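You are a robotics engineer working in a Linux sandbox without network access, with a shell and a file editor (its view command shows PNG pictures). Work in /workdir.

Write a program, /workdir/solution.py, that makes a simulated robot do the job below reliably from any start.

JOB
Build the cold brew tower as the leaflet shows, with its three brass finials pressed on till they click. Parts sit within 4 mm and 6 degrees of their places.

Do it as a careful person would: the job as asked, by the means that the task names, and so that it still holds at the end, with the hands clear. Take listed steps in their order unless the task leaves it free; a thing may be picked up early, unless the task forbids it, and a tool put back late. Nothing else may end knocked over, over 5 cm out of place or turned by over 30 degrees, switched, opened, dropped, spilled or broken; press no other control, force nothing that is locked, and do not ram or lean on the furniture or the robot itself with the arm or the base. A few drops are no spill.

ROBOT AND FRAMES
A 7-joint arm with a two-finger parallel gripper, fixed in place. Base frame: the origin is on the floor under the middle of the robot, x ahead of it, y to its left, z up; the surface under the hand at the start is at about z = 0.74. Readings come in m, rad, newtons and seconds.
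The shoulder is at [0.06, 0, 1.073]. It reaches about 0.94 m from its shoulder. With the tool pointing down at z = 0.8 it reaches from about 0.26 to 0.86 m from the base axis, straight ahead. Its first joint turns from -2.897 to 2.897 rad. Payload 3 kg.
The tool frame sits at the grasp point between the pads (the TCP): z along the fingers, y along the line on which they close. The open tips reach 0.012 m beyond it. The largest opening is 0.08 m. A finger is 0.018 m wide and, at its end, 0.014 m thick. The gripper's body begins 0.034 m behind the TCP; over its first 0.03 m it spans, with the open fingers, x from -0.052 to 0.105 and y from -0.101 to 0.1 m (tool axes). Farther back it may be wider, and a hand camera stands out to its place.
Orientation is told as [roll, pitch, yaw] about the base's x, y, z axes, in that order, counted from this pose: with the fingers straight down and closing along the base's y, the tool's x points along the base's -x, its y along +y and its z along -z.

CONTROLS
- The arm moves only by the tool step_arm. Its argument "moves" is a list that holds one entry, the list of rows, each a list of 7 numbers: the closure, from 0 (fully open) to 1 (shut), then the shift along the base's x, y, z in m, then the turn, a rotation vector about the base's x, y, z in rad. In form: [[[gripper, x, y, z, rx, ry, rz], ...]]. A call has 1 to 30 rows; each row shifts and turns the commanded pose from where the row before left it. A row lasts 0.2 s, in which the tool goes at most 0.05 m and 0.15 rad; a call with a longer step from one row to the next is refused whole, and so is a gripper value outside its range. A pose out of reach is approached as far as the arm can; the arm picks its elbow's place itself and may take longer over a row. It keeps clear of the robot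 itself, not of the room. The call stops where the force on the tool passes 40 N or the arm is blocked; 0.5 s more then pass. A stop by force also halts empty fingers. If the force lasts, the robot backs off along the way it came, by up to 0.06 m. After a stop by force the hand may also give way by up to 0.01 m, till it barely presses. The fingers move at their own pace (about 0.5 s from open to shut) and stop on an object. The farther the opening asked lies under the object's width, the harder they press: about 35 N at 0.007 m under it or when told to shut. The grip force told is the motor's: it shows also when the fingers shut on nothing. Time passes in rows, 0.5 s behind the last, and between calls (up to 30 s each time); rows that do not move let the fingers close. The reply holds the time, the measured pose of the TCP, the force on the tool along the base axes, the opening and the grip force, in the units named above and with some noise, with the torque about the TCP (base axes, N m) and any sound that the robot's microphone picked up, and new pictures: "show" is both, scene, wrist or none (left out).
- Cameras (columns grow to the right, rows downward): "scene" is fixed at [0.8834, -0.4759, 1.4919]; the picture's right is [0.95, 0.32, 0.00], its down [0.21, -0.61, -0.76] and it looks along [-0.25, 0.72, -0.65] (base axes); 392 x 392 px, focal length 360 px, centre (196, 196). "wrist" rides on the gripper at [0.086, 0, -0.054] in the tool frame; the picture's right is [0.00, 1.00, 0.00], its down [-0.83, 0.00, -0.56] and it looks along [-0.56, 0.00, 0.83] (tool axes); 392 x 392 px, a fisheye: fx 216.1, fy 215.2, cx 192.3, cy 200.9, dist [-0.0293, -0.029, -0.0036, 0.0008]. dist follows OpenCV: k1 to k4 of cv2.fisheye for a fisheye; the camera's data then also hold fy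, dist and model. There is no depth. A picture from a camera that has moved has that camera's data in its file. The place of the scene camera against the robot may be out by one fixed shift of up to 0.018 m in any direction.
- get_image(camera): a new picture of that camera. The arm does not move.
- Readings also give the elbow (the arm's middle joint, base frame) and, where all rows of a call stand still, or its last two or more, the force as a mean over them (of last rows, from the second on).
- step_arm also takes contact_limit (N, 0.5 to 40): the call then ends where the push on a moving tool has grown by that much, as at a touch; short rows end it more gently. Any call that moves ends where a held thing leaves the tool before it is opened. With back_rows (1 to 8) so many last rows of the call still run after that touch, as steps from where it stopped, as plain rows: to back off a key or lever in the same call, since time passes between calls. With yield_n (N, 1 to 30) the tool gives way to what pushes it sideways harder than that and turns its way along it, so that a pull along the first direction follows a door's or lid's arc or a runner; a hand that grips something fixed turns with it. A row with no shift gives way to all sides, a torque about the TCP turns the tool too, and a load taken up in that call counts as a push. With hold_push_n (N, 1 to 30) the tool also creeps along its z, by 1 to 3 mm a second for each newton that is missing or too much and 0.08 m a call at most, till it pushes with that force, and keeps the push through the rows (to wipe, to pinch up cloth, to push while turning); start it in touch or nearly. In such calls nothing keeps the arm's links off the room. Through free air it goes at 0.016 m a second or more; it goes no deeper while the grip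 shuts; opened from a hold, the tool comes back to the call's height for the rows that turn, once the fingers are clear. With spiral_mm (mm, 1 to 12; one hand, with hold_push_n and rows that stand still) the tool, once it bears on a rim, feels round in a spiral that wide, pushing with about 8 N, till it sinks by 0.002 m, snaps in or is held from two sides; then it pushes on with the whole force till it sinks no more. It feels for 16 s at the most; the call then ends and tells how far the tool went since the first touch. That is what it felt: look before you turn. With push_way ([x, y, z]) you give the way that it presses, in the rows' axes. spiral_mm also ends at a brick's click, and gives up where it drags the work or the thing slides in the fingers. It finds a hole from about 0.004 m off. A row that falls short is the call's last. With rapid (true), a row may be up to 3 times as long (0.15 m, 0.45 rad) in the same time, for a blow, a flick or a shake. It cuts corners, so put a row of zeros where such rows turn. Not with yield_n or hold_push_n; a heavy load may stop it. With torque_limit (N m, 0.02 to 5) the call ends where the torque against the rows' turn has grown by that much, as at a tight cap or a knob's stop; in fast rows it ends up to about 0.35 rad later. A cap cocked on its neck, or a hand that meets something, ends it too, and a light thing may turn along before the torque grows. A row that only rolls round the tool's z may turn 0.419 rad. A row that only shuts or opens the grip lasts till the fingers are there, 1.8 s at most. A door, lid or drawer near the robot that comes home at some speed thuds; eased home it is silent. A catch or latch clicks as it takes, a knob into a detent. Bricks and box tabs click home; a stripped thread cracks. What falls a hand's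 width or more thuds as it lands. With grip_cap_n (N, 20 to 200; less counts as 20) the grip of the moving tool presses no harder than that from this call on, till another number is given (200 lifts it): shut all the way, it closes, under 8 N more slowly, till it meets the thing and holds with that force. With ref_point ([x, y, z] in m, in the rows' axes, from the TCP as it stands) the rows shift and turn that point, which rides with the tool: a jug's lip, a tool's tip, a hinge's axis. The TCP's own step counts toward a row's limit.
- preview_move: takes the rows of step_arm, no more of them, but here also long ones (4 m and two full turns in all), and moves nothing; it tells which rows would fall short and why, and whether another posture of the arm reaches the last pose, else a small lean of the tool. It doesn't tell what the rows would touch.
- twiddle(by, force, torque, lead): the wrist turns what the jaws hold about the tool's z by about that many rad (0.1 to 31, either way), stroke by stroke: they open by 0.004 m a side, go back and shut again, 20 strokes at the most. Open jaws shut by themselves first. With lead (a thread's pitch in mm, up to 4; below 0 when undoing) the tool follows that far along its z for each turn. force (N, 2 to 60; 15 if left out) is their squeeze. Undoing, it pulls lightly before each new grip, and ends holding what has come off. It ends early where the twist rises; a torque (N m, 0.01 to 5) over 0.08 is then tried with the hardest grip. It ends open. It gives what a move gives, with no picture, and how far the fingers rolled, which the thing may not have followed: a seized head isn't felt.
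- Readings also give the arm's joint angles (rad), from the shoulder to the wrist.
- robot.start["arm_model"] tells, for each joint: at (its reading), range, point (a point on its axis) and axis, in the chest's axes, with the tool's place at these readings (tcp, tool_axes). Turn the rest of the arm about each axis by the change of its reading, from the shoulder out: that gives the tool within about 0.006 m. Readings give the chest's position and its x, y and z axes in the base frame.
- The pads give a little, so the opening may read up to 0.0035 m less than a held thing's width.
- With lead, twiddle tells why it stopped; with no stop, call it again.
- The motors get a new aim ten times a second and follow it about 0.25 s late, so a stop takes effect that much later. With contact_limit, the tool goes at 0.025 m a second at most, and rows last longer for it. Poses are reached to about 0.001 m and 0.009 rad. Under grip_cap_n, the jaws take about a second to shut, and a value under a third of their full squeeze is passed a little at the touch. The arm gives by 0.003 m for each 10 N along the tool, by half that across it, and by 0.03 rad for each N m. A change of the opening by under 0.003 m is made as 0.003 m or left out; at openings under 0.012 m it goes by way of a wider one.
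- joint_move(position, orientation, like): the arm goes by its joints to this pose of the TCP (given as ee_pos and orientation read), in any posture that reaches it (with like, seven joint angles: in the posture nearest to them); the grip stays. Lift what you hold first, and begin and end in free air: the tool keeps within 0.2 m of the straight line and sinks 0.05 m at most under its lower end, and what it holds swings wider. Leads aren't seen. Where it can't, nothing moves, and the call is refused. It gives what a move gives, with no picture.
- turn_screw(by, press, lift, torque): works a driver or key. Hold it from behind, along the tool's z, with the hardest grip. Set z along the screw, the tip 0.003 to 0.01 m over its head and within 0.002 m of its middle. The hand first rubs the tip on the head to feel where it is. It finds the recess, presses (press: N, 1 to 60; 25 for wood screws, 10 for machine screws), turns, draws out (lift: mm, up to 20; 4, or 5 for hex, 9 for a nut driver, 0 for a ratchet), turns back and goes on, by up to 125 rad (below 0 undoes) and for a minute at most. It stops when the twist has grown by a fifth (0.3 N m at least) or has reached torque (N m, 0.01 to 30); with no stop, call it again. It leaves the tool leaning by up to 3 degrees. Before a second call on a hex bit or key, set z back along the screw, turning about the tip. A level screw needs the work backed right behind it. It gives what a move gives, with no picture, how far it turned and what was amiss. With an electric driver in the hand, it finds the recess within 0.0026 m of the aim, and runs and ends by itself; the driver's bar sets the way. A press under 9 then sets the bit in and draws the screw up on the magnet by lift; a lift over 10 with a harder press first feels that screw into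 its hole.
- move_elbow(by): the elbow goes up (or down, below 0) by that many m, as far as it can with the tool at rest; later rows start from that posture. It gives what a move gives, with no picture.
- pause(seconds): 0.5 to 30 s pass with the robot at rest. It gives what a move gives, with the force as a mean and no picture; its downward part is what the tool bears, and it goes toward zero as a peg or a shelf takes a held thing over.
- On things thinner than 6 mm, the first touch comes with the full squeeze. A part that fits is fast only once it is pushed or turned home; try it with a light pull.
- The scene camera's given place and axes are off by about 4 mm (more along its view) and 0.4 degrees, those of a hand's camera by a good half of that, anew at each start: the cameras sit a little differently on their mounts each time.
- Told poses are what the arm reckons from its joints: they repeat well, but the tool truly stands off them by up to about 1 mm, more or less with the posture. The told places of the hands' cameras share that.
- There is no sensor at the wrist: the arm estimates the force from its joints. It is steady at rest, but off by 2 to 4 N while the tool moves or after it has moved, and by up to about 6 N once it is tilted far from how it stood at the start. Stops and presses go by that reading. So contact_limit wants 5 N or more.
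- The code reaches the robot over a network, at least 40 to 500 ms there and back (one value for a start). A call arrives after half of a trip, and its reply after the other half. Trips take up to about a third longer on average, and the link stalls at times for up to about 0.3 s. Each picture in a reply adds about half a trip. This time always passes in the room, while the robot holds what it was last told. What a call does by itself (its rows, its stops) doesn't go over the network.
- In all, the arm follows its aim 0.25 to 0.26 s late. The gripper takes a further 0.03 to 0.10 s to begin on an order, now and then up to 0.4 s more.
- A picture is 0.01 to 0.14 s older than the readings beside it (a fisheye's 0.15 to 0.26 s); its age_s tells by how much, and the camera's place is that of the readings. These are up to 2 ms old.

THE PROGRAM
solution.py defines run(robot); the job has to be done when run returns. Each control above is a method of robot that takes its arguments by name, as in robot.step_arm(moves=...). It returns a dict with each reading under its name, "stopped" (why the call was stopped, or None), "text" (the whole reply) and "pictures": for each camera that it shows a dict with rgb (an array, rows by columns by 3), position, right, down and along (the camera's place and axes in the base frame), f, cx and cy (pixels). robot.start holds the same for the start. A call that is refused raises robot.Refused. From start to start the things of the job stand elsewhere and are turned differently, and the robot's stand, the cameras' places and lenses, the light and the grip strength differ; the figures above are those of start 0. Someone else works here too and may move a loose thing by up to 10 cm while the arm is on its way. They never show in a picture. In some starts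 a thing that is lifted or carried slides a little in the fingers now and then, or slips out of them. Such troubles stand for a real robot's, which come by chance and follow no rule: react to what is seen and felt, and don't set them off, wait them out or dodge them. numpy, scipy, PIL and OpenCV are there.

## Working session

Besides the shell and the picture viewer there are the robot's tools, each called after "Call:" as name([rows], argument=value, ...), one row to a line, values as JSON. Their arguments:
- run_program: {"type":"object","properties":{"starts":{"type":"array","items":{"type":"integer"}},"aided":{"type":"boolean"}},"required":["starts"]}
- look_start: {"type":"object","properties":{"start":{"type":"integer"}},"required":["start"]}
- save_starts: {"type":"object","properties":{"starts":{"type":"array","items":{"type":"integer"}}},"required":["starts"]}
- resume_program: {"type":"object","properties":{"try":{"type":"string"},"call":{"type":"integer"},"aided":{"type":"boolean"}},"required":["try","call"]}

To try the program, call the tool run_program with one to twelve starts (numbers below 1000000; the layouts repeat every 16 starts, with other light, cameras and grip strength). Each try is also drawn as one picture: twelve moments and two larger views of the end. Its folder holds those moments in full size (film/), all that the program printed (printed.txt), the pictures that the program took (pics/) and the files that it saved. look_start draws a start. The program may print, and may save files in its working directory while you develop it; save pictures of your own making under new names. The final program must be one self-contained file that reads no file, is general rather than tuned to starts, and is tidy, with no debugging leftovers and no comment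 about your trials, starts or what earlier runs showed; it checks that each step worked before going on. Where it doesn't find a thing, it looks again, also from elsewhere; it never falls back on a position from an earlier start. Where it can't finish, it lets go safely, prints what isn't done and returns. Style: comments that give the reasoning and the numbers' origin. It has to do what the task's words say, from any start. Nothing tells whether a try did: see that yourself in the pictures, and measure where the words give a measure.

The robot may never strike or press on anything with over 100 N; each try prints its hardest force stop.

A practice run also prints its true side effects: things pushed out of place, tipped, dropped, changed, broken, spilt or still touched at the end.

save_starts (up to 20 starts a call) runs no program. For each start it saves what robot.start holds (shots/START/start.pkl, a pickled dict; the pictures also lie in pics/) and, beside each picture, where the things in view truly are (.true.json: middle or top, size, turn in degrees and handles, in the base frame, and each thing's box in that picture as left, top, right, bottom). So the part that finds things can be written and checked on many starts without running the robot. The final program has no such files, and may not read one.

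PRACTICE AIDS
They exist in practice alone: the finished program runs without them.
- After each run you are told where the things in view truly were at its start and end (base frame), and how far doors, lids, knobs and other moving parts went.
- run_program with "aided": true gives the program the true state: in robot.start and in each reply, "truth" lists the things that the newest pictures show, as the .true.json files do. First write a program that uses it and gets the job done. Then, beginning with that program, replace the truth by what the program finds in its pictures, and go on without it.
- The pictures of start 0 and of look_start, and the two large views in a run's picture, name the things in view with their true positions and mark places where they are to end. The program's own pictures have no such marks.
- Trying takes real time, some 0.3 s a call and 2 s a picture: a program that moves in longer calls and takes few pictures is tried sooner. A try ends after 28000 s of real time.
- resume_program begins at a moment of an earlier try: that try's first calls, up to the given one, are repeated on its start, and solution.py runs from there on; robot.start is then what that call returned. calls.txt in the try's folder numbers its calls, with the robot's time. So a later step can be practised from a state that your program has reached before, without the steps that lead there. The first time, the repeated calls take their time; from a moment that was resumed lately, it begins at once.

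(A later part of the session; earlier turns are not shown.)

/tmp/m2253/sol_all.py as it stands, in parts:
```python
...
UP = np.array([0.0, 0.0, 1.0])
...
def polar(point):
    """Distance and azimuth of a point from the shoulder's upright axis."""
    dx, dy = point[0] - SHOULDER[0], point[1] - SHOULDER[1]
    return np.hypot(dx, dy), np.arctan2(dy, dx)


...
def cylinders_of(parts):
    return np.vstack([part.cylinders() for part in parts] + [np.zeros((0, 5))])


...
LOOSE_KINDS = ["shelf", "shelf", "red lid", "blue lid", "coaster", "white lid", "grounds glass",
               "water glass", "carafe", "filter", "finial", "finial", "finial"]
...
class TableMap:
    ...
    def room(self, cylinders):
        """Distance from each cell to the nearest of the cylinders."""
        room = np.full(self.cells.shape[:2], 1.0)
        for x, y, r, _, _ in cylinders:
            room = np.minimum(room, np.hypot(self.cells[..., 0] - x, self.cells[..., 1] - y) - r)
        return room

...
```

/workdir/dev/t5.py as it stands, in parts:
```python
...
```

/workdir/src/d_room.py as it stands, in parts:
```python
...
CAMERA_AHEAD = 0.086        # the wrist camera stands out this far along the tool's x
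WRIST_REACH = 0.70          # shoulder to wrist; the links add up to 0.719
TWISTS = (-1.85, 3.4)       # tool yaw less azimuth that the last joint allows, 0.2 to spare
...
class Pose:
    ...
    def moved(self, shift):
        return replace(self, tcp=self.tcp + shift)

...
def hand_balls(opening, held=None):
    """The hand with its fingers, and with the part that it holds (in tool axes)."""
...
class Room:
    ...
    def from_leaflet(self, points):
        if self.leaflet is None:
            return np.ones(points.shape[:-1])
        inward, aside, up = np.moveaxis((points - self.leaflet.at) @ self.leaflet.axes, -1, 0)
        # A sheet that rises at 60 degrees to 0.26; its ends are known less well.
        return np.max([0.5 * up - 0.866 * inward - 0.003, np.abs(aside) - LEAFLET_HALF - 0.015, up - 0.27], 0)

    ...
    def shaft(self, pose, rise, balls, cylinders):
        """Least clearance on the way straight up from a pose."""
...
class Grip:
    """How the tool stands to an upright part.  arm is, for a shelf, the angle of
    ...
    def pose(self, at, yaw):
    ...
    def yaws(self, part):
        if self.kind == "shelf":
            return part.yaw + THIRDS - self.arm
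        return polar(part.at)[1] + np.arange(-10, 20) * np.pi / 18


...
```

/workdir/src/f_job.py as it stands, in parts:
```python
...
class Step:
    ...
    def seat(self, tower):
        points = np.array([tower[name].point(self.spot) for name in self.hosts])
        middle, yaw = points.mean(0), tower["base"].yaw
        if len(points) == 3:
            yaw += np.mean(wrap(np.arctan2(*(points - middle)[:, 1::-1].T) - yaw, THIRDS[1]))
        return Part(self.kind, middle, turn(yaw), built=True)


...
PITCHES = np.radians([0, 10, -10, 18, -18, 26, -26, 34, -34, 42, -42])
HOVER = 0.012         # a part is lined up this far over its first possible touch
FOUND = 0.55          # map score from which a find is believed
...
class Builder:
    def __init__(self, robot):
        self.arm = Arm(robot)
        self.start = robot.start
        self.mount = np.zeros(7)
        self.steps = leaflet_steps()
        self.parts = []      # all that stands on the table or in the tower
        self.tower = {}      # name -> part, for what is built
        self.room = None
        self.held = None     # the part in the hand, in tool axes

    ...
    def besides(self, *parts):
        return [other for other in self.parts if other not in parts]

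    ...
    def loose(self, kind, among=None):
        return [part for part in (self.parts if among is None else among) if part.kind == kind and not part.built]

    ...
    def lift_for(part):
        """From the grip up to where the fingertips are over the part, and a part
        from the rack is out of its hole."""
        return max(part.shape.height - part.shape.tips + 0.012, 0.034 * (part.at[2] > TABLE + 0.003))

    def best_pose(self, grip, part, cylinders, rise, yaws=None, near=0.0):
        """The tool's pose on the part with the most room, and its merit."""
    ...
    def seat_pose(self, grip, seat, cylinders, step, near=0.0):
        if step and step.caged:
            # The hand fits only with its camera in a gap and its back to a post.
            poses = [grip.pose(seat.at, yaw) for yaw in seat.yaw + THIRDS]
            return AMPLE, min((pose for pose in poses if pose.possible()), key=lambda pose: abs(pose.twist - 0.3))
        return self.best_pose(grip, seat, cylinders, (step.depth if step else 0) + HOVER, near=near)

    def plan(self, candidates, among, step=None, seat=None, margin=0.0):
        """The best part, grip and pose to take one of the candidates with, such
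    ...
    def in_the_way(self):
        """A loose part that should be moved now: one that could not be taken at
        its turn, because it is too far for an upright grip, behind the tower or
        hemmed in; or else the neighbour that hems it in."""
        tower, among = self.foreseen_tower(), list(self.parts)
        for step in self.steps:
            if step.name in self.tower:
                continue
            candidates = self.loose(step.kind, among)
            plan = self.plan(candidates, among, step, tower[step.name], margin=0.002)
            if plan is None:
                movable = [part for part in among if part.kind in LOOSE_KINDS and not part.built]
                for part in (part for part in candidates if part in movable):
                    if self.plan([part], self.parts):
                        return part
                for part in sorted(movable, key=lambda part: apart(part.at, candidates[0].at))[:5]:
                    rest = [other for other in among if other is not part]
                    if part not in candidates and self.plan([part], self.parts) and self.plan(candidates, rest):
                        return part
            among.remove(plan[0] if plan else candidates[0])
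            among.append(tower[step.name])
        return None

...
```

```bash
            raise Trouble(f"no room for the hand at the {grip.kind}'s place")
        yaw = pose.yaw
        DEV.note("seat twist %.2f" % pose.twist, np.round(self.arm.reply["joint angles"], 2))  #dev
        free = self.pose_for(seat, yaw).tcp[2] + depth + HOVER
        if step and step.caged:
            free = max(free, TABLE + 0.172 - 0.02)    # the hand's body is over the pins
        if step and step.kind != "shelf":
            self.measure_hosts(step, [self.look(self.outlook(self.pose_for(seat, yaw), seat.at, free))], "aim")
            seat = step.seat(self.tower)
        self.travel(self.pose_for(seat, yaw).at_height(free))
        hover = self.pose_for(seat, yaw).moved((depth + HOVER) * UP)
        if step and step.caged:
            self.servo(self.held.at, seat.at, 0.0005)
            self.go([hover], step=0.005, contact_limit=TOUCH)
        view = self.look()
        if step:
            self.measure_hosts(step, [view], "hover")
        self.in_hand(view, self.first_seen, (0.002, 0.0005, 0.003, 0, 0.05, 0), "hand",
                     [(0, span(0.003, 0.001)), (2, span(0.006, 0.001) - 0.004), (4, span(0.04, 0.02))])
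        self.go([self.pose_for(seat, yaw).moved((depth + 0.003) * UP)], step=0.003, rest=1, contact_limit=TOUCH)
        self.servo(self.held.at, seat.at)
        DEV.note("miss", (self.held_part().at - seat.at) * 1e3, "lean", self.held_part().lean)  #dev
        why = self.arm.move([self.arm.pose.moved(-(depth + 0.006) * UP)], step=0.002, contact_limit=TOUCH)
        DEV.note("down", step and step.name, why, (self.held_part().at - seat.at) * 1e3, self.arm.reply["ft_force"])  #dev
        self.in_hand(self.look(), self.first_seen, (0.002, 0.0005, 0.003, 0, 0.05, 0), "touch")
        if self.held_part().at[2] - seat.at[2] > 0.0015:
            self.arm.move(rest=10, hold_push_n=28 if grip.kind == "finial" else 12, push_way=[0, 0, -1])
            DEV.note("pushed", (self.held_part().at - seat.at) * 1e3, self.arm.reply["text"])  #dev
            self.in_hand(self.look(), self.first_seen, (0.002, 0.0005, 0.003, 0, 0.05, 0), "pushed")
        part = replace(seat, at=self.held_part().at)
        self.arm.jaws(grip.opening)
        self.held = None
        up = self.arm.pose.moved((part.shape.height - part.shape.tips + 0.025) * UP)
        if step and step.caged:
            up = up.at_height(max(up.tcp[2], free))
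        self.go([up], step=0.006)
        view = self.look()
        found, support = measure([view], part, self.parts, (0.001, 0.001, 0.003, 0.02, 0.02, 0.02 * (part.kind == "shelf")),
                                 [(2, span(0.006, 0.001))])
        DEV.fit("placed", view, seat, found, support, self.parts, turn(yaw))  #dev
        seat.at = np.r_[found.at[:2], part.at[2] if seat.kind in ("filter", "needle", "coaster") else seat.at[2]]
        self.parts.append(seat)
        if step:
            self.tower[step.name] = seat
        self.arm.straighten()

    def build(self):
        self.survey()
        for _ in range(8):
            part = self.in_the_way()
            if part is None:
                break
            DEV.note("=== park", part.kind)  #dev
            grip = self.take([part])
            self.put(grip, self.parking_place(part, grip))
        for step in self.steps:
            DEV.note("===", step.name)  #dev
            if step.kind == "shelf":
                seat = step.seat(self.tower)
                pose = facing(seat.at, 0.0)
                self.measure_hosts(step, [self.look(self.outlook(pose, seat.at, seat.at[2] + 0.06))], "aim")
            grip = self.take(self.loose(step.kind), step)
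            self.put(grip, step.seat(self.tower), step)
        self.travel(facing(heading(polar(self.arm.tcp)[1]) * 0.38 + [*SHOULDER[:2], 1.15], 0.0))


def run(robot):
    builder = Builder(robot)
    try:
        builder.build()
    except Trouble as trouble:
        print("Not finished:", trouble)
    finally:  #dev
        DEV.save(builder)  #dev
E
cat > dev/devlog.py <<'E'


class Dev:
    def __init__(self):
        self.log, self.clock = [], 0
        np.set_printoptions(suppress=True, precision=3, linewidth=200)

    def note(self, *words):
        print("%5.0f" % self.clock, *[np.round(w, 4) if isinstance(w, float) else w for w in words])

    def call(self, arm, rows, guard):
        r = arm.reply
        self.clock = r["clock"]
        self.reply = {k: v for k, v in r.items() if k not in ("pictures", "truth")}
        self.log.append(("call", self.reply, guard, np.sum(rows, 0)))
        known = {"stopped", "text", "clock", "ee_pos", "orientation", "ft_force", "mean force", "wrist_torque", "opening",
                 "finger_force", "joint angles", "elbow", "pictures", "truth", "chest position", "chest axes",
                 "joints allow a turn about the tool's z of"}
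        extra = {k: v for k, v in r.items() if k not in known}
        if extra or (r["stopped"] and "contact_limit" not in guard):
            self.note("  !!", r["stopped"], extra, np.round(r["joint angles"], 2))

    def fit(self, tag, view, before, after, support, others, frame=np.eye(3)):
        pack = lambda p: (p.kind, p.at.copy(), p.axes.copy())
        self.log.append(("fit", tag, np.array(view.picture["position"]), self.reply, pack(before), pack(after), support,
                         [pack(o) for o in others]))
        rot = Rotation.from_matrix(after.axes @ before.axes.T).as_rotvec() @ frame
        self.note("  %-6s %-13s sup %.2f d" % (tag, after.kind, support), np.round((after.at - before.at) @ frame * 1e3, 1), np.round(rot * 1e3))

    def save(self, builder):
        import pickle
        pickle.dump((builder.mount, self.log), open("log.pkl", "wb"))


DEV = Dev()
E
cat > dev/build.py <<'E'
import glob,sys,re
src=''.join(open(f).read() for f in sorted(glob.glob('/workdir/src/*.py')))
if 'final' in sys.argv:
    src=''.join(l for l in src.splitlines(True) if not l.rstrip().endswith('#dev'))
    assert 'DEV' not in src
else: src+=open('/workdir/dev/devlog.py').read()
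open('/workdir/solution.py','w').write(src); compile(src,'solution.py','exec'); print(len(src.splitlines()),'lines')
E
sed -i "s#^open('/tmp/sol_all.py','w').write(src); sys.path.insert(0,'/tmp')#src+=open('/workdir/dev/devlog.py').read(); os.makedirs('/tmp/m%d'%os.getpid(),exist_ok=True); open('/tmp/m%d/sol_all.py'%os.getpid(),'w').write(src); sys.path.insert(0,'/tmp/m%d'%os.getpid())#" dev/ld.py
cat > dev/t4.py <<'E'
from ld import *
import time
class FakeRobot: start={'opening':.08,'ee_pos':[.15,.48,1.07],'orientation':[0,0,0]}
S.DEV.note=lambda *a: print('   ',*a) if a[0]=='rack' else None
for d in sorted(glob.glob('runs/009*'))[int(sys.argv[1]):int(sys.argv[2])]:
    B=Builder(FakeRobot); m=np.load(d+'/mount7.npy'); base=pickle.load(open(d+'/found.pkl','rb'))[0][0]; base.built=True
    V=[loadview(f,m) for f in sorted(glob.glob(f'{d}/pics/*wrist.png'))]
    B.map_table(V,base); B.tower['base']=base
    T=json.load(open(d+'/log.json'))['truth']
    print(d[-7:],'post err',[round(1e3*min(apart(p.at,t['centre']) for t in T if NAMES.get(t['name'])==p.kind),1) for p in B.parts if 'post' in p.kind])
    pickle.dump(([(p.kind,p.at,p.axes,p.built) for p in B.parts],B.room.cells.astype(np.float32),B.room.inland,(B.room.leaflet.at,B.room.leaflet.axes)),open(d+'/world.pkl','wb'))
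E
cat > dev/t5.py <<'E'
from ld import *
import time
class FakeRobot: start={'opening':.08,'ee_pos':[.15,.48,1.07],'orientation':[0,0,0]}
def world(d):
    B=Builder(FakeRobot); P,c,i,l=pickle.load(open(d+'/world.pkl','rb')); B.parts=[Part(*p) for p in P]; B.tower['base']=B.parts[0]
    B.room=Room.__new__(Room); B.room.cells=c.astype(float); B.room.inland=i; B.room.leaflet=Part('leaflet',*l); return B
if __name__=='__main__':
  for d in sorted(glob.glob('runs/009*'))[int(sys.argv[1]):int(sys.argv[2])]:
    B=world(d); t0=time.time(); out=[]
    for _ in range(8):
        p=B.in_the_way()
        if p is None: break
        _,g,pose=B.plan([p],B.parts); spot=B.parking_place(p,g); out.append('PARK %s r%.2f p%.0f ->r%.2f'%(p.kind,polar(p.at)[0],np.degrees(g.pitch),polar(spot.at)[0])); B.parts.remove(p); B.parts.append(spot)
    t1=time.time()
    for st in B.steps:
        seat=st.seat(B.tower); pl=B.plan(B.loose(st.kind),B.parts,st,seat)
        if pl is None: out.append('NONE '+st.name); p=B.loose(st.kind)[0]
        else:
            p,g,pose=pl; c=B.room.shaft(pose,B.lift_for(p),hand_balls(g.opening),cylinders_of(B.besides(p)))
            if g.pitch or c<.008 or g.arm: out.append('%s r%.2f p%.0f t%.1f c%.0f%s'%(st.name,polar(p.at)[0],np.degrees(g.pitch),pose.twist,c*1e3,' A' if g.arm else ''))
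        B.parts.remove(p); B.parts.append(seat); B.tower[st.name]=seat
    print(d[-7:],'t %.0f %.0f'%(t1-t0,time.time()-t1),'; '.join(out))
E
python3 dev/build.py; python3 dev/t4.py 0 6 > /tmp/o1 2>&1 & python3 dev/t4.py 6 12 > /tmp/o2 2>&1; wait; cat /tmp/o1 /tmp/o2 | paste - - -;  python3 dev/t5.py 0 6 > /tmp/o1 2>&1 & python3 dev/t5.py 6 12 > /tmp/o2 2>&1; wait; cat /tmp/o1 /tmp/o2
```

```text
1415 lines
    rack 1 0.24538563	    rack -1 0.55366105	start16 post err [np.float64(2.8), np.float64(3.3), np.float64(2.8), np.float64(3.0), np.float64(2.5), np.float64(3.0)]
    rack 1 0.22276255	    rack -1 0.66882485	start17 post err [np.float64(1.4), np.float64(0.5), np.float64(0.8), np.float64(0.5), np.float64(0.9), np.float64(1.0)]
    rack 1 0.26132503	    rack -1 0.72361803	start19 post err [np.float64(1.0), np.float64(1.9), np.float64(1.8), np.float64(1.2), np.float64(1.1), np.float64(2.0)]
    rack 1 0.29059744	    rack -1 0.6221729	start21 post err [np.float64(2.1), np.float64(1.7), np.float64(2.2), np.float64(2.2), np.float64(1.8), np.float64(2.3)]
    rack 1 0.2393122	    rack -1 0.7347832	start22 post err [np.float64(2.4), np.float64(2.9), np.float64(2.5), np.float64(2.6), np.float64(2.2), np.float64(2.8)]
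    rack 1 0.24777572	    rack -1 0.6128679	start23 post err [np.float64(1.5), np.float64(1.8), np.float64(2.0), np.float64(1.0), np.float64(1.3), np.float64(1.7)]
    rack 1 0.17822409	    rack -1 0.65515774	start24 post err [np.float64(2.6), np.float64(3.7), np.float64(3.6), np.float64(2.5), np.float64(2.4), np.float64(3.6)]
    rack 1 0.2318516	    rack -1 0.5997114	start25 post err [np.float64(1.5), np.float64(2.0), np.float64(2.6), np.float64(0.6), np.float64(1.1), np.float64(2.0)]
    rack 1 0.1965297	    rack -1 0.66113675	start26 post err [np.float64(2.1), np.float64(2.1), np.float64(2.1), np.float64(1.5), np.float64(1.5), np.float64(1.5)]
    rack 1 0.26676738	    rack -1 0.6601027	start27 post err [np.float64(2.4), np.float64(2.5), np.float64(2.4), np.float64(2.4), np.float64(2.5), np.float64(2.7)]
    rack 1 0.2082858	    rack -1 0.6641622	start28 post err [np.float64(2.0), np.float64(1.3), np.float64(1.6), np.float64(1.3), np.float64(1.4), np.float64(1.7)]
    rack 1 0.22579572	    rack -1 0.5015857	start29 post err [np.float64(3.5), np.float64(3.4), np.float64(3.2), np.float64(3.9), np.float64(3.7), np.float64(3.6)]
start16 t 23 6 PARK filter r0.88 p-42 ->r0.57; PARK finial r0.43 p0 ->r0.62; PARK finial r0.35 p0 ->r0.41; PARK finial r0.33 p0 ->r0.39; PARK finial r0.62 p0 ->r0.62; PARK finial r0.41 p0 ->r0.39; PARK finial r0.39 p0 ->r0.39; PARK finial r0.62 p0 ->r0.62; walnut post 3 r0.79 p-10 t0.0 c15; NONE finial 1; NONE finial 2; NONE finial 3; needle r0.82 p10 t2.6 c65; blue lid r0.82 p-26 t0.9 c4
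start17 t 27 7 PARK finial r0.67 p0 ->r0.69; PARK finial r0.59 p0 ->r0.57; PARK finial r0.39 p-18 ->r0.56; PARK finial r0.69 p0 ->r0.69; PARK finial r0.57 p0 ->r0.57; PARK finial r0.56 p0 ->r0.56; PARK finial r0.69 p0 ->r0.69; PARK finial r0.57 p0 ->r0.57; NONE finial 1; NONE finial 2; NONE finial 3; water glass r0.76 p42 t1.6 c7; needle r0.79 p10 t1.7 c65; blue lid r0.68 p18 t-1.0 c13
start19 t 21 6 PARK coaster r0.60 p18 ->r0.70; PARK finial r0.55 p0 ->r0.63; PARK finial r0.47 p0 ->r0.46; PARK finial r0.53 p0 ->r0.53; PARK finial r0.63 p0 ->r0.63; PARK finial r0.46 p0 ->r0.46; PARK finial r0.53 p0 ->r0.53; PARK finial r0.63 p0 ->r0.63; NONE finial 1; NONE finial 2; NONE finial 3; blue lid r0.78 p10 t-1.7 c52
start21 t 28 8 PARK finial r0.69 p26 ->r0.73; PARK finial r0.51 p0 ->r0.44; PARK finial r0.39 p0 ->r0.39; PARK finial r0.73 p0 ->r0.73; PARK finial r0.44 p0 ->r0.44; PARK finial r0.39 p0 ->r0.39; PARK finial r0.73 p0 ->r0.73; PARK finial r0.44 p0 ->r0.44; walnut post 1 r0.79 p-10 t0.7 c14; walnut post 2 r0.79 p-10 t0.7 c15; walnut post 3 r0.80 p-10 t0.0 c34; NONE finial 1; NONE finial 2; NONE finial 3; water glass r0.69 p42 t-1.2 c13; needle r0.79 p26 t1.7 c18; blue lid r0.66 p-10 t1.2 c13
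start22 t 24 6 PARK finial r0.38 p0 ->r0.44; PARK finial r0.40 p0 ->r0.42; PARK finial r0.45 p0 ->r0.63; PARK finial r0.44 p0 ->r0.44; PARK finial r0.42 p0 ->r0.42; PARK finial r0.63 p0 ->r0.63; PARK finial r0.44 p0 ->r0.44; PARK finial r0.42 p0 ->r0.42; walnut post 1 r0.79 p-10 t0.0 c13; walnut post 2 r0.82 p-10 t0.0 c14; walnut post 3 r0.85 p-26 t-0.2 c13; grounds glass r0.78 p-10 t0.0 c59; beech post 3 r0.80 p-10 t0.0 c50; NONE finial 1; NONE finial 2; NONE finial 3; blue lid r0.80 p10 t2.3 c52
start23 t 19 6 PARK finial r0.65 p0 ->r0.65; PARK finial r0.35 p0 ->r0.42; PARK finial r0.65 p0 ->r0.65; PARK finial r0.42 p0 ->r0.42; PARK finial r0.65 p0 ->r0.65; PARK finial r0.42 p0 ->r0.42; PARK finial r0.65 p0 ->r0.65; PARK finial r0.42 p0 ->r0.42; walnut post 1 r0.81 p-10 t0.3 c14; walnut post 2 r0.83 p-18 t0.3 c14; walnut post 3 r0.86 p-26 t0.0 c23; grounds glass r0.81 p-10 t0.0 c40; beech post 3 r0.80 p-10 t0.0 c48; NONE finial 1; NONE finial 2; NONE finial 3; needle r0.79 p10 t1.9 c14
start24 t 23 6 PARK finial r0.44 p0 ->r0.44; PARK finial r0.45 p0 ->r0.56; PARK finial r0.48 p0 ->r0.54; PARK finial r0.44 p0 ->r0.44; PARK finial r0.56 p0 ->r0.56; PARK finial r0.54 p0 ->r0.54; PARK finial r0.44 p0 ->r0.44; PARK finial r0.56 p0 ->r0.56; NONE finial 1; NONE finial 2; NONE finial 3; water glass r0.74 p10 t-0.2 c12
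start25 t 21 6 PARK filter r0.82 p-18 ->r0.57; PARK finial r0.56 p0 ->r0.47; PARK finial r0.57 p0 ->r0.56; PARK finial r0.48 p0 ->r0.62; PARK finial r0.47 p0 ->r0.47; PARK finial r0.56 p0 ->r0.56; PARK finial r0.62 p0 ->r0.62; PARK finial r0.47 p0 ->r0.47; walnut post 1 r0.80 p-10 t0.5 c13; walnut post 2 r0.81 p-10 t0.5 c14; walnut post 3 r0.82 p-10 t0.0 c35; NONE finial 1; NONE finial 2; NONE finial 3; water glass r0.85 p-26 t0.0 c62; needle r0.79 p10 t-1.7 c57; NONE blue lid
start26 t 26 6 PARK finial r0.43 p0 ->r0.59; PARK finial r0.50 p0 ->r0.51; PARK finial r0.39 p0 ->r0.38; PARK finial r0.59 p0 ->r0.59; PARK finial r0.51 p0 ->r0.51; PARK finial r0.38 p0 ->r0.38; PARK finial r0.59 p0 ->r0.59; PARK finial r0.51 p0 ->r0.51; walnut post 1 r0.79 p-10 t0.3 c15; walnut post 2 r0.81 p-10 t0.2 c13; walnut post 3 r0.84 p-18 t0.0 c25; NONE finial 1; NONE finial 2; NONE finial 3; needle r0.77 p10 t1.4 c12; NONE blue lid
start27 t 13 7 PARK blue lid r0.78 p-10 ->r0.67; PARK blue lid r0.67 p0 ->r0.67; PARK blue lid r0.67 p0 ->r0.67; PARK blue lid r0.67 p0 ->r0.67; PARK blue lid r0.67 p0 ->r0.67; PARK blue lid r0.67 p0 ->r0.67; PARK blue lid r0.67 p0 ->r0.67; PARK blue lid r0.67 p0 ->r0.67; NONE carafe; grounds glass r0.80 p-10 t0.0 c14; red lid r0.81 p18 t2.3 c48; upper shelf r0.86 p18 t2.6 c4; NONE finial 1; NONE finial 2; NONE finial 3; water glass r0.73 p10 t-0.9 c13
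start28 t 24 7 PARK finial r0.70 p0 ->r0.48; PARK finial r0.31 p0 ->r0.51; PARK finial r0.36 p0 ->r0.38; PARK finial r0.48 p0 ->r0.48; PARK finial r0.51 p0 ->r0.51; PARK finial r0.38 p0 ->r0.38; PARK finial r0.48 p0 ->r0.48; PARK finial r0.51 p0 ->r0.51; walnut post 1 r0.82 p-18 t0.5 c13; walnut post 2 r0.83 p-18 t0.5 c14; walnut post 3 r0.84 p-18 t0.0 c30; beech post 3 r0.79 p-10 t-0.0 c52; NONE finial 1; NONE finial 2; NONE finial 3; needle r0.81 p10 t2.3 c31
start29 t 25 7 PARK finial r0.66 p0 ->r0.64; PARK finial r0.48 p0 ->r0.70; PARK finial r0.51 p0 ->r0.51; PARK finial r0.64 p0 ->r0.64; PARK finial r0.70 p0 ->r0.70; PARK finial r0.51 p0 ->r0.51; PARK finial r0.64 p0 ->r0.64; PARK finial r0.70 p0 ->r0.70; walnut post 1 r0.80 p-10 t0.5 c13; walnut post 2 r0.81 p-10 t0.5 c14; walnut post 3 r0.83 p-18 t0.0 c30; grounds glass r0.70 p10 t-0.5 c13; NONE finial 1; NONE finial 2; NONE finial 3; water glass r0.79 p-42 t-1.2 c5; needle r0.80 p10 t1.9 c29
```

```bash
cd /workdir; sed -i 's/WRIST_REACH = 0.70 /WRIST_REACH = 0.708/' src/d_room.py; cat > dev/t6.py <<'E'
from t5 import *
B=world('runs/009_start27')
for p in B.parts: print(p.kind,p.at,'r %.3f leaflet %.3f'%(polar(p.at)[0],B.room.from_leaflet(p.at[None])[0]/.866)) if polar(p.at)[0]>.75 and 'post' not in p.kind else None
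p=B.loose('carafe')[0]
for pitch in PITCHES:
    g=Grip('carafe',pitch); cyl=cylinders_of(B.besides(p))
    r=[(B.room.shaft(g.pose(p.at,y),B.lift_for(p),hand_balls(g.opening),cyl),B.room.shaft(g.pose(p.at,y),B.lift_for(p),hand_balls(g.opening),cyl[:1]),g.pose(p.at,y).twist) for y in g.yaws(p)]
    print(round(np.degrees(pitch)),np.array(max(r))*[1e3,1e3,1],np.array(max(r,key=lambda x:x[1]))*[1e3,1e3,1])
E
python3 dev/t6.py; grep -n "rack\|post\|carafe" runs/005_start4/printed.txt | head; python3 - <<'E'
import json
for t in json.load(open('/workdir/shots/4/pics/000_scene.true.json')) if isinstance(json.load(open('/workdir/shots/4/pics/000_scene.true.json')),list) else json.load(open('/workdir/shots/4/pics/000_scene.true.json'))['things']: print(t)
E
```

```text
shelf [0.623 0.656 0.74 ] r 0.864 leaflet 0.347
red lid [ 0.863 -0.126  0.74 ] r 0.813 leaflet 0.293
blue lid [0.731 0.404 0.74 ] r 0.783 leaflet 0.102
grounds glass [0.849 0.106 0.74 ] r 0.796 leaflet 0.173
carafe [ 0.947 -0.03   0.74 ] r 0.887 leaflet 0.169
0 [-1000.    -1000.        3.316] [-1000.    -1000.       -1.745]
10 [-1000.    -1000.        3.316] [-1000.    -1000.       -1.745]
-10 [-1000.    -1000.        3.316] [-1000.    -1000.       -1.746]
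18 [-1000.    -1000.        3.316] [-1000.    -1000.       -1.744]
-18 [-1000.    -1000.        3.316] [-1000.    -1000.       -1.746]
26 [-1000.    -1000.        3.316] [-1000.    -1000.       -1.744]
-26 [-1000.    -1000.        3.316] [-1000.    -1000.       -1.747]
34 [-1000.    -1000.        3.316] [-1000.    -1000.       -1.743]
-34 [-1000.    -1000.        3.316] [-1000.    -1000.       -1.747]
42 [39.425 65.667  3.317] [21.651 65.667  2.792]
-42 [26.188 26.188  0.175] [21.651 26.188 -0.35 ]
1:[{"name": "round tower base", "centre": [0.47, 0.373, 0.753], "size": [0.18, 0.18, 0.026], "yaw": -131.0, "tilt": 0, "foot_top_z": [0.74, 0.766]}, {"name": "long walnut post", "centre": [0.366, 0.75, 0.829], "size": [0.019, 0.019, 0.162], "yaw": -13.0, "tilt": 0, "foot_top_z": [0.748, 0.91]}, {"name": "short beech post", "centre": [0.379, 0.696, 0.825], "size": [0.019, 0.019, 0.122], "yaw": -13.0, "tilt": 0, "foot_top_z": [0.764, 0.886]}, {"name": "long walnut post", "centre": [0.414, 0.739, 0.829], "size": [0.019, 0.019, 0.162], "yaw": -13.0, "tilt": 0, "foot_top_z": [0.748, 0.91]}, {"name": "short beech post", "centre": [0.427, 0.684, 0.825], "size": [0.019, 0.019, 0.122], "yaw": -13.0, "tilt": 0, "foot_top_z": [0.764, 0.886]}, {"name": "long walnut post", "centre": [0.463, 0.727, 0.829], "size": [0.019, 0.019, 0.162], "yaw": -13.0, "tilt": 0, "foot_top_z": [0.748, 0.91]}, {"name": "short beech post", "centre": [0.476, 0.673, 0.825], "size": [0.019, 0.019, 0.122], "yaw": -13.0, "tilt": 0, "foot_top_z": [0.764, 0.886]}, {"name": "three-armed shelf", "centre": [0.272, 0.495, 0.746], "size": [0.148, 0.132, 0.012], "yaw": -2.0, "tilt": 0, "foot_top_z": [0.74, 0.752]}, {"name": "three-armed shelf", "centre": [0.133, 0.664, 0.746], "size": [0.148, 0.132, 0.012], "yaw": 77.0, "tilt":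 0, "foot_top_z": [0.74, 0.752]}, {"name": "cork coaster", "centre": [0.661, 0.091, 0.748], "size": [0.058, 0.058, 0.016], "yaw": 8.0, "tilt": 0, "foot_top_z": [0.74, 0.756]}, {"name": "straight glass carafe", "centre": [0.608, 0.514, 0.776], "size": [0.05, 0.05, 0.072], "yaw": -131.0, "tilt": 0, "foot_top_z": [0.74, 0.812]}, {"name": "white drip lid", "centre": [0.455, 0.059, 0.748], "size": [0.05, 0.05, 0.016], "yaw": 11.0, "tilt": 0, "foot_top_z": [0.74, 0.756]}, {"name": "short grounds glass", "centre": [0.517, 0.195, 0.768], "size": [0.054, 0.054, 0.056], "yaw": 8.0, "tilt": 0, "foot_top_z": [0.74, 0.796]}, {"name": "stemmed steel filter", "centre": [0.607, 0.287, 0.78], "size": [0.037, 0.037, 0.08], "yaw": 140.0, "tilt": 0, "foot_top_z": [0.74, 0.82]}, {"name": "red shower lid", "centre": [0.562, 0.023, 0.748], "size": [0.054, 0.054, 0.016], "yaw": 174.0, "tilt": 0, "foot_top_z": [0.74, 0.756]}, {"name": "tall water glass", "centre": [0.58, 0.618, 0.777], "size": [0.058, 0.058, 0.075], "yaw": 153.0, "tilt": 0, "foot_top_z": [0.74, 0.815]}]
27:carafe
{'name': 'round tower base', 'centre': [0.47, 0.373, 0.753], 'size': [0.18, 0.18, 0.026], 'yaw': -131.0, 'tilt': 0, 'foot_top_z': [0.74, 0.766], 'box': [173, 168, 234, 216]}
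{'name': 'long walnut post', 'centre': [0.366, 0.75, 0.829], 'size': [0.019, 0.019, 0.162], 'yaw': -13.0, 'tilt': 0, 'foot_top_z': [0.748, 0.91], 'box': [52, 178, 72, 221]}
{'name': 'short beech post', 'centre': [0.379, 0.696, 0.825], 'size': [0.019, 0.019, 0.122], 'yaw': -13.0, 'tilt': 0, 'foot_top_z': [0.764, 0.886], 'box': [78, 181, 93, 217]}
{'name': 'long walnut post', 'centre': [0.414, 0.739, 0.829], 'size': [0.019, 0.019, 0.162], 'yaw': -13.0, 'tilt': 0, 'foot_top_z': [0.748, 0.91], 'box': [61, 165, 79, 208]}
{'name': 'short beech post', 'centre': [0.427, 0.684, 0.825], 'size': [0.019, 0.019, 0.122], 'yaw': -13.0, 'tilt': 0, 'foot_top_z': [0.764, 0.886], 'box': [85, 168, 99, 204]}
{'name': 'long walnut post', 'centre': [0.463, 0.727, 0.829], 'size': [0.019, 0.019, 0.162], 'yaw': -13.0, 'tilt': 0, 'foot_top_z': [0.748, 0.91], 'box': [69, 153, 84, 188]}
{'name': 'short beech post', 'centre': [0.476, 0.673, 0.825], 'size': [0.019, 0.019, 0.122], 'yaw': -13.0, 'tilt': 0, 'foot_top_z': [0.764, 0.886], 'box': [92, 156, 105, 192]}
{'name': 'three-armed shelf', 'centre': [0.272, 0.495, 0.746], 'size': [0.148, 0.132, 0.012], 'yaw': -2.0, 'tilt': 0, 'foot_top_z': [0.74, 0.752], 'box': [136, 223, 187, 271]}
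{'name': 'three-armed shelf', 'centre': [0.133, 0.664, 0.746], 'size': [0.148, 0.132, 0.012], 'yaw': 77.0, 'tilt': 0, 'foot_top_z': [0.74, 0.752], 'box': [66, 268, 126, 325]}
{'name': 'cork coaster', 'centre': [0.661, 0.091, 0.748], 'size': [0.058, 0.058, 0.016], 'yaw': 8.0, 'tilt': 0, 'foot_top_z': [0.74, 0.756], 'box': [274, 143, 292, 157]}
{'name': 'straight glass carafe', 'centre': [0.608, 0.514, 0.776], 'size': [0.05, 0.05, 0.072], 'yaw': -131.0, 'tilt': 0, 'foot_top_z': [0.74, 0.812], 'box': [148, 143, 165, 170]}
{'name': 'white drip lid', 'centre': [0.455, 0.059, 0.748], 'size': [0.05, 0.05, 0.016], 'yaw': 11.0, 'tilt': 0, 'foot_top_z': [0.74, 0.756], 'box': [300, 185, 317, 199]}
{'name': 'short grounds glass', 'centre': [0.517, 0.195, 0.768], 'size': [0.054, 0.054, 0.056], 'yaw': 8.0, 'tilt': 0, 'foot_top_z': [0.74, 0.796], 'box': [252, 162, 271, 186]}
{'name': 'stemmed steel filter', 'centre': [0.607, 0.287, 0.78], 'size': [0.037, 0.037, 0.08], 'yaw': 140.0, 'tilt': 0, 'foot_top_z': [0.74, 0.82], 'box': [222, 143, 233, 167]}
{'name': 'red shower lid', 'centre': [0.562, 0.023, 0.748], 'size': [0.054, 0.054, 0.016], 'yaw': 174.0, 'tilt': 0, 'foot_top_z': [0.74, 0.756], 'box': [302, 161, 320, 175]}
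{'name': 'tall water glass', 'centre': [0.58, 0.618, 0.777], 'size': [0.058, 0.058, 0.075], 'yaw': 153.0, 'tilt': 0, 'foot_top_z': [0.74, 0.815], 'box': [112, 148, 133, 176]}
```

```bash
cd /workdir; python3 - <<'E'
s=open('src/f_job.py').read()
s=s.replace('''        return self.best_pose(grip, seat, cylinders, (step.depth if step else 0) + HOVER, near=near)
''','''        # The fingertips are meant to come close over what the part sits on.
        merit, pose = self.best_pose(grip, replace(seat, at=seat.at + 0.008 * UP), cylinders,
                                     (step.depth if step else 0) + HOVER, near=near)
        return merit, pose and pose.moved(-0.008 * UP)
''')
s=s.replace('''            if plan is None:
                movable = [part for part in among if part.kind in LOOSE_KINDS and not part.built]
''','''            movable = [part for part in among if part.kind in LOOSE_KINDS and not part.built and part not in self.parked]
            if plan and abs(plan[1].pitch) > STEEP and plan[0] in movable and self.plan([plan[0]], self.parts):
                return plan[0]
            if plan is None:
''')
s=s.replace("HOVER = 0.012 ","STEEP = np.radians(22)    # with more tilt than this the camera sees the seat badly\nHOVER = 0.012 ")
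s=s.replace("        self.room = None\n","        self.parked = []     # loose parts that have been moved to a better spot\n        self.room = None\n")
s=s.replace('''            self.tower[step.name] = seat
''','''            self.tower[step.name] = seat
        else:
            self.parked.append(seat)
''')
open('src/f_job.py','w').write(s)
s=open('dev/t5.py').read()
s=s.replace("B.parts.append(spot)","B.parts.append(spot); B.parked.append(spot)")
open('dev/t5.py','w').write(s)
E
python3 dev/t5.py 0 6 > /tmp/o1 2>&1 & python3 dev/t5.py 6 12 > /tmp/o2 2>&1; wait; cat /tmp/o1 /tmp/o2 | sed 's/walnut post/w/g; s/beech post/b/g'; python3 dev/build.py
```

```text
start16 t 8 2 PARK filter r0.88 p34 ->r0.57; PARK blue lid r0.82 p-18 ->r0.66; needle r0.82 p-10 t0.0 c65
start17 t 15 3 PARK finial r0.67 p0 ->r0.69; PARK water glass r0.76 p0 ->r0.55; finial 3 r0.59 p-10 t-1.2 c15; blue lid r0.68 p18 t-1.0 c13
start19 t 5 2 PARK coaster r0.60 p18 ->r0.70
start21 t 15 3 PARK finial r0.69 p26 ->r0.73; PARK water glass r0.69 p0 ->r0.59; w 2 r0.79 p-10 t0.7 c15; w 3 r0.80 p-10 t0.0 c34; finial 3 r0.51 p-10 t-0.5 c19; needle r0.79 p-26 t-1.2 c17; blue lid r0.66 p-10 t1.2 c13
start22 t 4 2 w 2 r0.82 p-10 t0.0 c14; w 3 r0.85 p-18 t0.0 c16; b 3 r0.80 p-10 t0.0 c50; blue lid r0.80 p10 t1.9 c52
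start23 t 3 1 w 1 r0.81 p-10 t0.3 c14; w 2 r0.83 p-18 t0.3 c14; w 3 r0.86 p-26 t0.0 c23; grounds glass r0.81 p-10 t0.0 c40; b 3 r0.80 p-10 t0.0 c48; NONE finial 3; needle r0.79 p-10 t-0.9 c12
start24 t 4 2 water glass r0.74 p10 t-0.2 c12
start25 t 8 2 PARK blue lid r0.84 p-26 ->r0.59; w 1 r0.80 p-10 t0.5 c13; w 2 r0.81 p-10 t0.5 c14; w 3 r0.82 p-10 t0.0 c35; filter r0.82 p-10 t0.0 c38; water glass r0.85 p-18 t0.0 c79
start26 t 8 2 PARK blue lid r0.74 p0 ->r0.66; w 2 r0.81 p-10 t0.2 c13; w 3 r0.84 p-18 t0.0 c25; needle r0.77 p10 t1.4 c12
start27 t 11 2 PARK carafe r0.89 p-42 ->r0.45; PARK blue lid r0.78 p0 ->r0.67; PARK water glass r0.73 p0 ->r0.53; PARK finial r0.41 p0 ->r0.52; PARK finial r0.62 p0 ->r0.62; PARK finial r0.55 p0 ->r0.69; grounds glass r0.80 p-10 t0.0 c37; red lid r0.81 p-10 t0.0 c49; upper shelf r0.86 p18 t2.6 c4
start28 t 8 2 PARK finial r0.70 p0 ->r0.48; w 1 r0.82 p-10 t0.5 c14; w 2 r0.83 p-18 t0.5 c14; w 3 r0.84 p-18 t0.0 c30; needle r0.81 p-10 t0.0 c17
start29 t 12 2 PARK finial r0.66 p0 ->r0.64; PARK water glass r0.79 p0 ->r0.65; w 1 r0.80 p-10 t0.5 c13; w 2 r0.81 p-10 t0.5 c14; w 3 r0.83 p-10 t0.0 c35; grounds glass r0.70 p10 t-0.3 c22; needle r0.80 p-10 t-0.3 c14
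1424 lines
```

Call:
run_program(starts=[24])

```text
start 24: the program ran to its end; ended at 159 s after 49 calls; force stops 0; side effects: tower low1 is still touched; picture: runs/011_start24/film.png
truly, at the start (base frame, m): round tower base middle [0.656, 0.293, 0.753], turned 49.0 degrees; long walnut post middle [0.483, 0.6, 0.829], turned -27.0 degrees; short beech post middle [0.482, 0.544, 0.825], turned -27.0 degrees; long walnut post middle [0.527, 0.577, 0.829], turned -27.0 degrees; short beech post middle [0.527, 0.522, 0.825], turned -27.0 degrees; long walnut post middle [0.572, 0.555, 0.829], turned -27.0 degrees; short beech post middle [0.571, 0.499, 0.825], turned -27.0 degrees; three-armed shelf middle [0.381, 0.314, 0.746], turned -14.0 degrees; three-armed shelf middle [0.171, 0.446, 0.746], turned 65.0 degrees; cork coaster middle [0.596, 0.136, 0.748], turned -61.0 degrees; straight glass carafe middle [0.673, 0.071, 0.776], turned -69.0 degrees; white drip lid middle [0.712, 0.0, 0.748], turned 43.0 degrees; short grounds glass middle [0.781, -0.099, 0.768], turned 18.0 degrees; stemmed steel filter middle [0.59, 0.008, 0.78], turned 93.0 degrees; red shower lid middle [0.638, -0.081, 0.748], turned -32.0 degrees; tall water glass middle [0.778, 0.171, 0.777], turned -79.0 degrees
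truly, at the end (base frame, m): round tower base middle [0.673, 0.371, 0.753], turned 50.0 degrees; long walnut post middle [0.483, 0.6, 0.829], turned -27.0 degrees; short beech post middle [0.482, 0.544, 0.825], turned -27.0 degrees; long walnut post middle [0.604, 0.337, 0.847], turned -6.0 degrees; short beech post middle [0.527, 0.521, 0.825], turned -27.0 degrees; long walnut post middle [0.72, 0.314, 0.847], turned -9.0 degrees; short beech post middle [0.571, 0.499, 0.825], turned -27.0 degrees; three-armed shelf middle [0.381, 0.314, 0.746], turned -14.0 degrees; three-armed shelf middle [0.171, 0.446, 0.746], turned 65.0 degrees; cork coaster middle [0.596, 0.136, 0.748], turned -61.0 degrees; straight glass carafe middle [0.673, 0.071, 0.776], turned -69.0 degrees; white drip lid middle [0.712, 0.0, 0.748], turned 43.0 degrees; short grounds glass middle [0.781, -0.099, 0.768], turned 18.0 degrees; stemmed steel filter middle [0.59, 0.008, 0.78], turned 93.0 degrees; red shower lid middle [0.638, -0.081, 0.748], turned -32.0 degrees; tall water glass middle [0.778, 0.171, 0.777], turned -79.0 degrees
 sup 0.51 d [ 1.1  0.3 -1.8] [  0. -11.  -0.]
  120 miss [-0.125  0.063 19.   ] lean 0.0036
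  122   !! stopped in row 5: the force on the tool changed by as much as was asked; the commanded pose now lies on the row's line, as far along as the tool got {'stopped in row 5': "the force on the tool changed by as much as was asked; the commanded pose now lies on the row's line, as far along as the tool got"} [ 0.6   0.77 -0.2   1.38  0.16  1.01 -0.09]
  122 down walnut post 1 stopped in row 5: the force on the tool changed by as much as was asked; the commanded pose now lies on the row's line, as far along as the tool got [ 0.475  0.063 17.1  ] [-3.7, 1.5, 1.5]
  123   touch  walnut post   sup 0.39 d [-1.3  0.7  0.6] [-0. 10. -0.]
  126 pushed [ 2.052  0.888 16.904] clock: 125.8
ee_pos: [0.7231, 0.3154, 0.8999]
orientation: [-0.004, -0.004, 0.447]
ft_force: [-4.8, 0.7, 11.1]
mean force: [-4.69, 0.83, 10.21]
wrist_torque: [-0.28, -0.43, -0.09]
opening: 0.0181
finger_force: 30.2
joint angles: [0.593, 0.775, -0.202, 1.375, 0.162, 1.005, -0.084]
elbow: [0.3001, 0.1422, 1.2418]
joints allow a turn about the tool's z of: [2.443, -3.84]
chest position: [-0.0002, -0.0, 1.073]
chest axes: [[1.0, 0.0, 0.0003], [0.0, 1.0, 0.0001], [-0.0003, -0.0001, 1.0]]
  127   pushed walnut post   sup 0.47 d [-3.5  0.4  0.9] [ 0. 26. -0.]
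  133   placed walnut post   sup 0.63 d [ 1.6 -0.4 13.5] [ -3. -17.  -0.]
  133 === walnut post 2
  133 plan walnut post r 0.74 twist -0.70 pitch 0.00
  138   locate walnut post   sup 0.64 d [ 0.3  2.3 -0.1] [0. 0. 0.]
  145 gripped walnut post 0.0183 29.9
  145 held at [ -0.257  -0.402 128.3  ]
  145   ref    walnut post   sup 0.59 d [-1.4  0.2 -0.4] [-0. -1. -0.]
  148 seat twist 0.00 [ 1.    0.77 -0.16  1.3   0.13  1.08  0.63]
  154   aim    base          sup 0.05 d [ 0.9 -3.1  0. ] [ 0.  0. -1.]
  157   hover  base          sup 0.06 d [-0.1  3.1 -0. ] [-0.  0.  0.]
  157   hand   walnut post   sup 0.43 d [-2.6 -0.3  0. ] [-0. 18. -0.]
  159   !! stopped in row 5: the force on the tool changed by as much as was asked; the commanded pose now lies on the row's line, as far along as the tool got {'stopped in row 5': "the force on the tool changed by as much as was asked; the commanded pose now lies on the row's line, as far along as the tool got"} [ 0.73  0.5  -0.19  1.85  0.13  0.81 -0.09]
Not finished: stopped in row 5: the force on the tool changed by as much as was asked; the commanded pose now lies on the row's line, as far along as the tool got
```

```bash
cd /workdir; cut -c1-170 runs/011_start24/printed.txt | head -36; cat runs/011_start24/calls.txt | cut -c1-100 | sed -n '14,30p'
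```

```text
   52 found rack [0.54  0.541 0.74 ] 0.77
   52 rack 1 0.20078614
   52 rack -1 0.6345191
   52 found shelf [0.19  0.441 0.74 ] 0.99
   52 found shelf [0.38  0.297 0.74 ] 0.98
   52 found red lid [ 0.638 -0.081  0.74 ] 1.0
   52 found blue lid [0.822 0.083 0.74 ] 1.0
   52 found coaster [0.596 0.137 0.74 ] 0.96
   52 found white lid [ 0.712 -0.001  0.74 ] 1.0
   52 found grounds glass [ 0.782 -0.099  0.74 ] 2.0
   52 found water glass [0.78  0.171 0.74 ] 1.24
   52 found carafe [0.674 0.071 0.74 ] 1.74
   52 found filter [0.59  0.009 0.74 ] 1.0
   52 found finial [0.478 0.147 0.74 ] 0.93
   52 found finial [0.482 0.231 0.74 ] 0.92
   52 found finial [ 0.514 -0.007  0.74 ] 0.92
   90 calibrated [-1.408  0.537 -0.392  7.264 -0.219 -1.682  0.009] [0.658 0.293 0.74 ] 0.3246 0.41677287
   90 === walnut post 1
   90 plan walnut post r 0.75 twist -0.70 pitch 0.00
  100   locate walnut post   sup 0.70 d [ 0.4  2.8 -0. ] [0. 0. 0.]
  107 gripped walnut post 0.0181 30.1
  107 held at [ -0.344  -0.412 133.   ]
  107   ref    walnut post   sup 0.40 d [-0.4 -0.  -0.1] [-0. -2.  0.]
  110 seat twist 0.00 [ 0.96  0.82 -0.2   1.2   0.16  1.14  0.62]
  115   aim    base          sup 0.06 d [-0.2  2.6  0. ] [-0.  0. -3.]
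  119   hover  base          sup 0.05 d [2.8 1.5 0. ] [-0. -0.  5.]
  119   hand   walnut post   sup 0.51 d [ 1.1  0.3 -1.8] [  0. -11.  -0.]
  120 miss [-0.125  0.063 19.   ] lean 0.0036
  122   !! stopped in row 5: the force on the tool changed by as much as was asked; the commanded pose now lies on the row's line, as far along as the tool got {'stopped 
  122 down walnut post 1 stopped in row 5: the force on the tool changed by as much as was asked; the commanded pose now lies on the row's line, as far along as the tool 
  123   touch  walnut post   sup 0.39 d [-1.3  0.7  0.6] [-0. 10. -0.]
  126 pushed [ 2.052  0.888 16.904] clock: 125.8
ee_pos: [0.7231, 0.3154, 0.8999]
orientation: [-0.004, -0.004, 0.447]
ft_force: [-4.8, 0.7, 11.1]
mean force: [-4.69, 0.83, 10.21]
14 44.8 s step_arm
15 48.1 s step_arm
16 51.5 s step_arm
17 74.3 s step_arm
18 75.6 s step_arm
19 80.5 s step_arm
20 85.0 s step_arm
21 89.5 s step_arm
22 100.4 s step_arm
23 101.6 s step_arm
24 104.4 s step_arm
25 105.8 s step_arm
26 106.8 s step_arm
27 109.6 s step_arm
28 115.2 s step_arm
29 117.5 s step_arm
30 118.6 s step_arm
```

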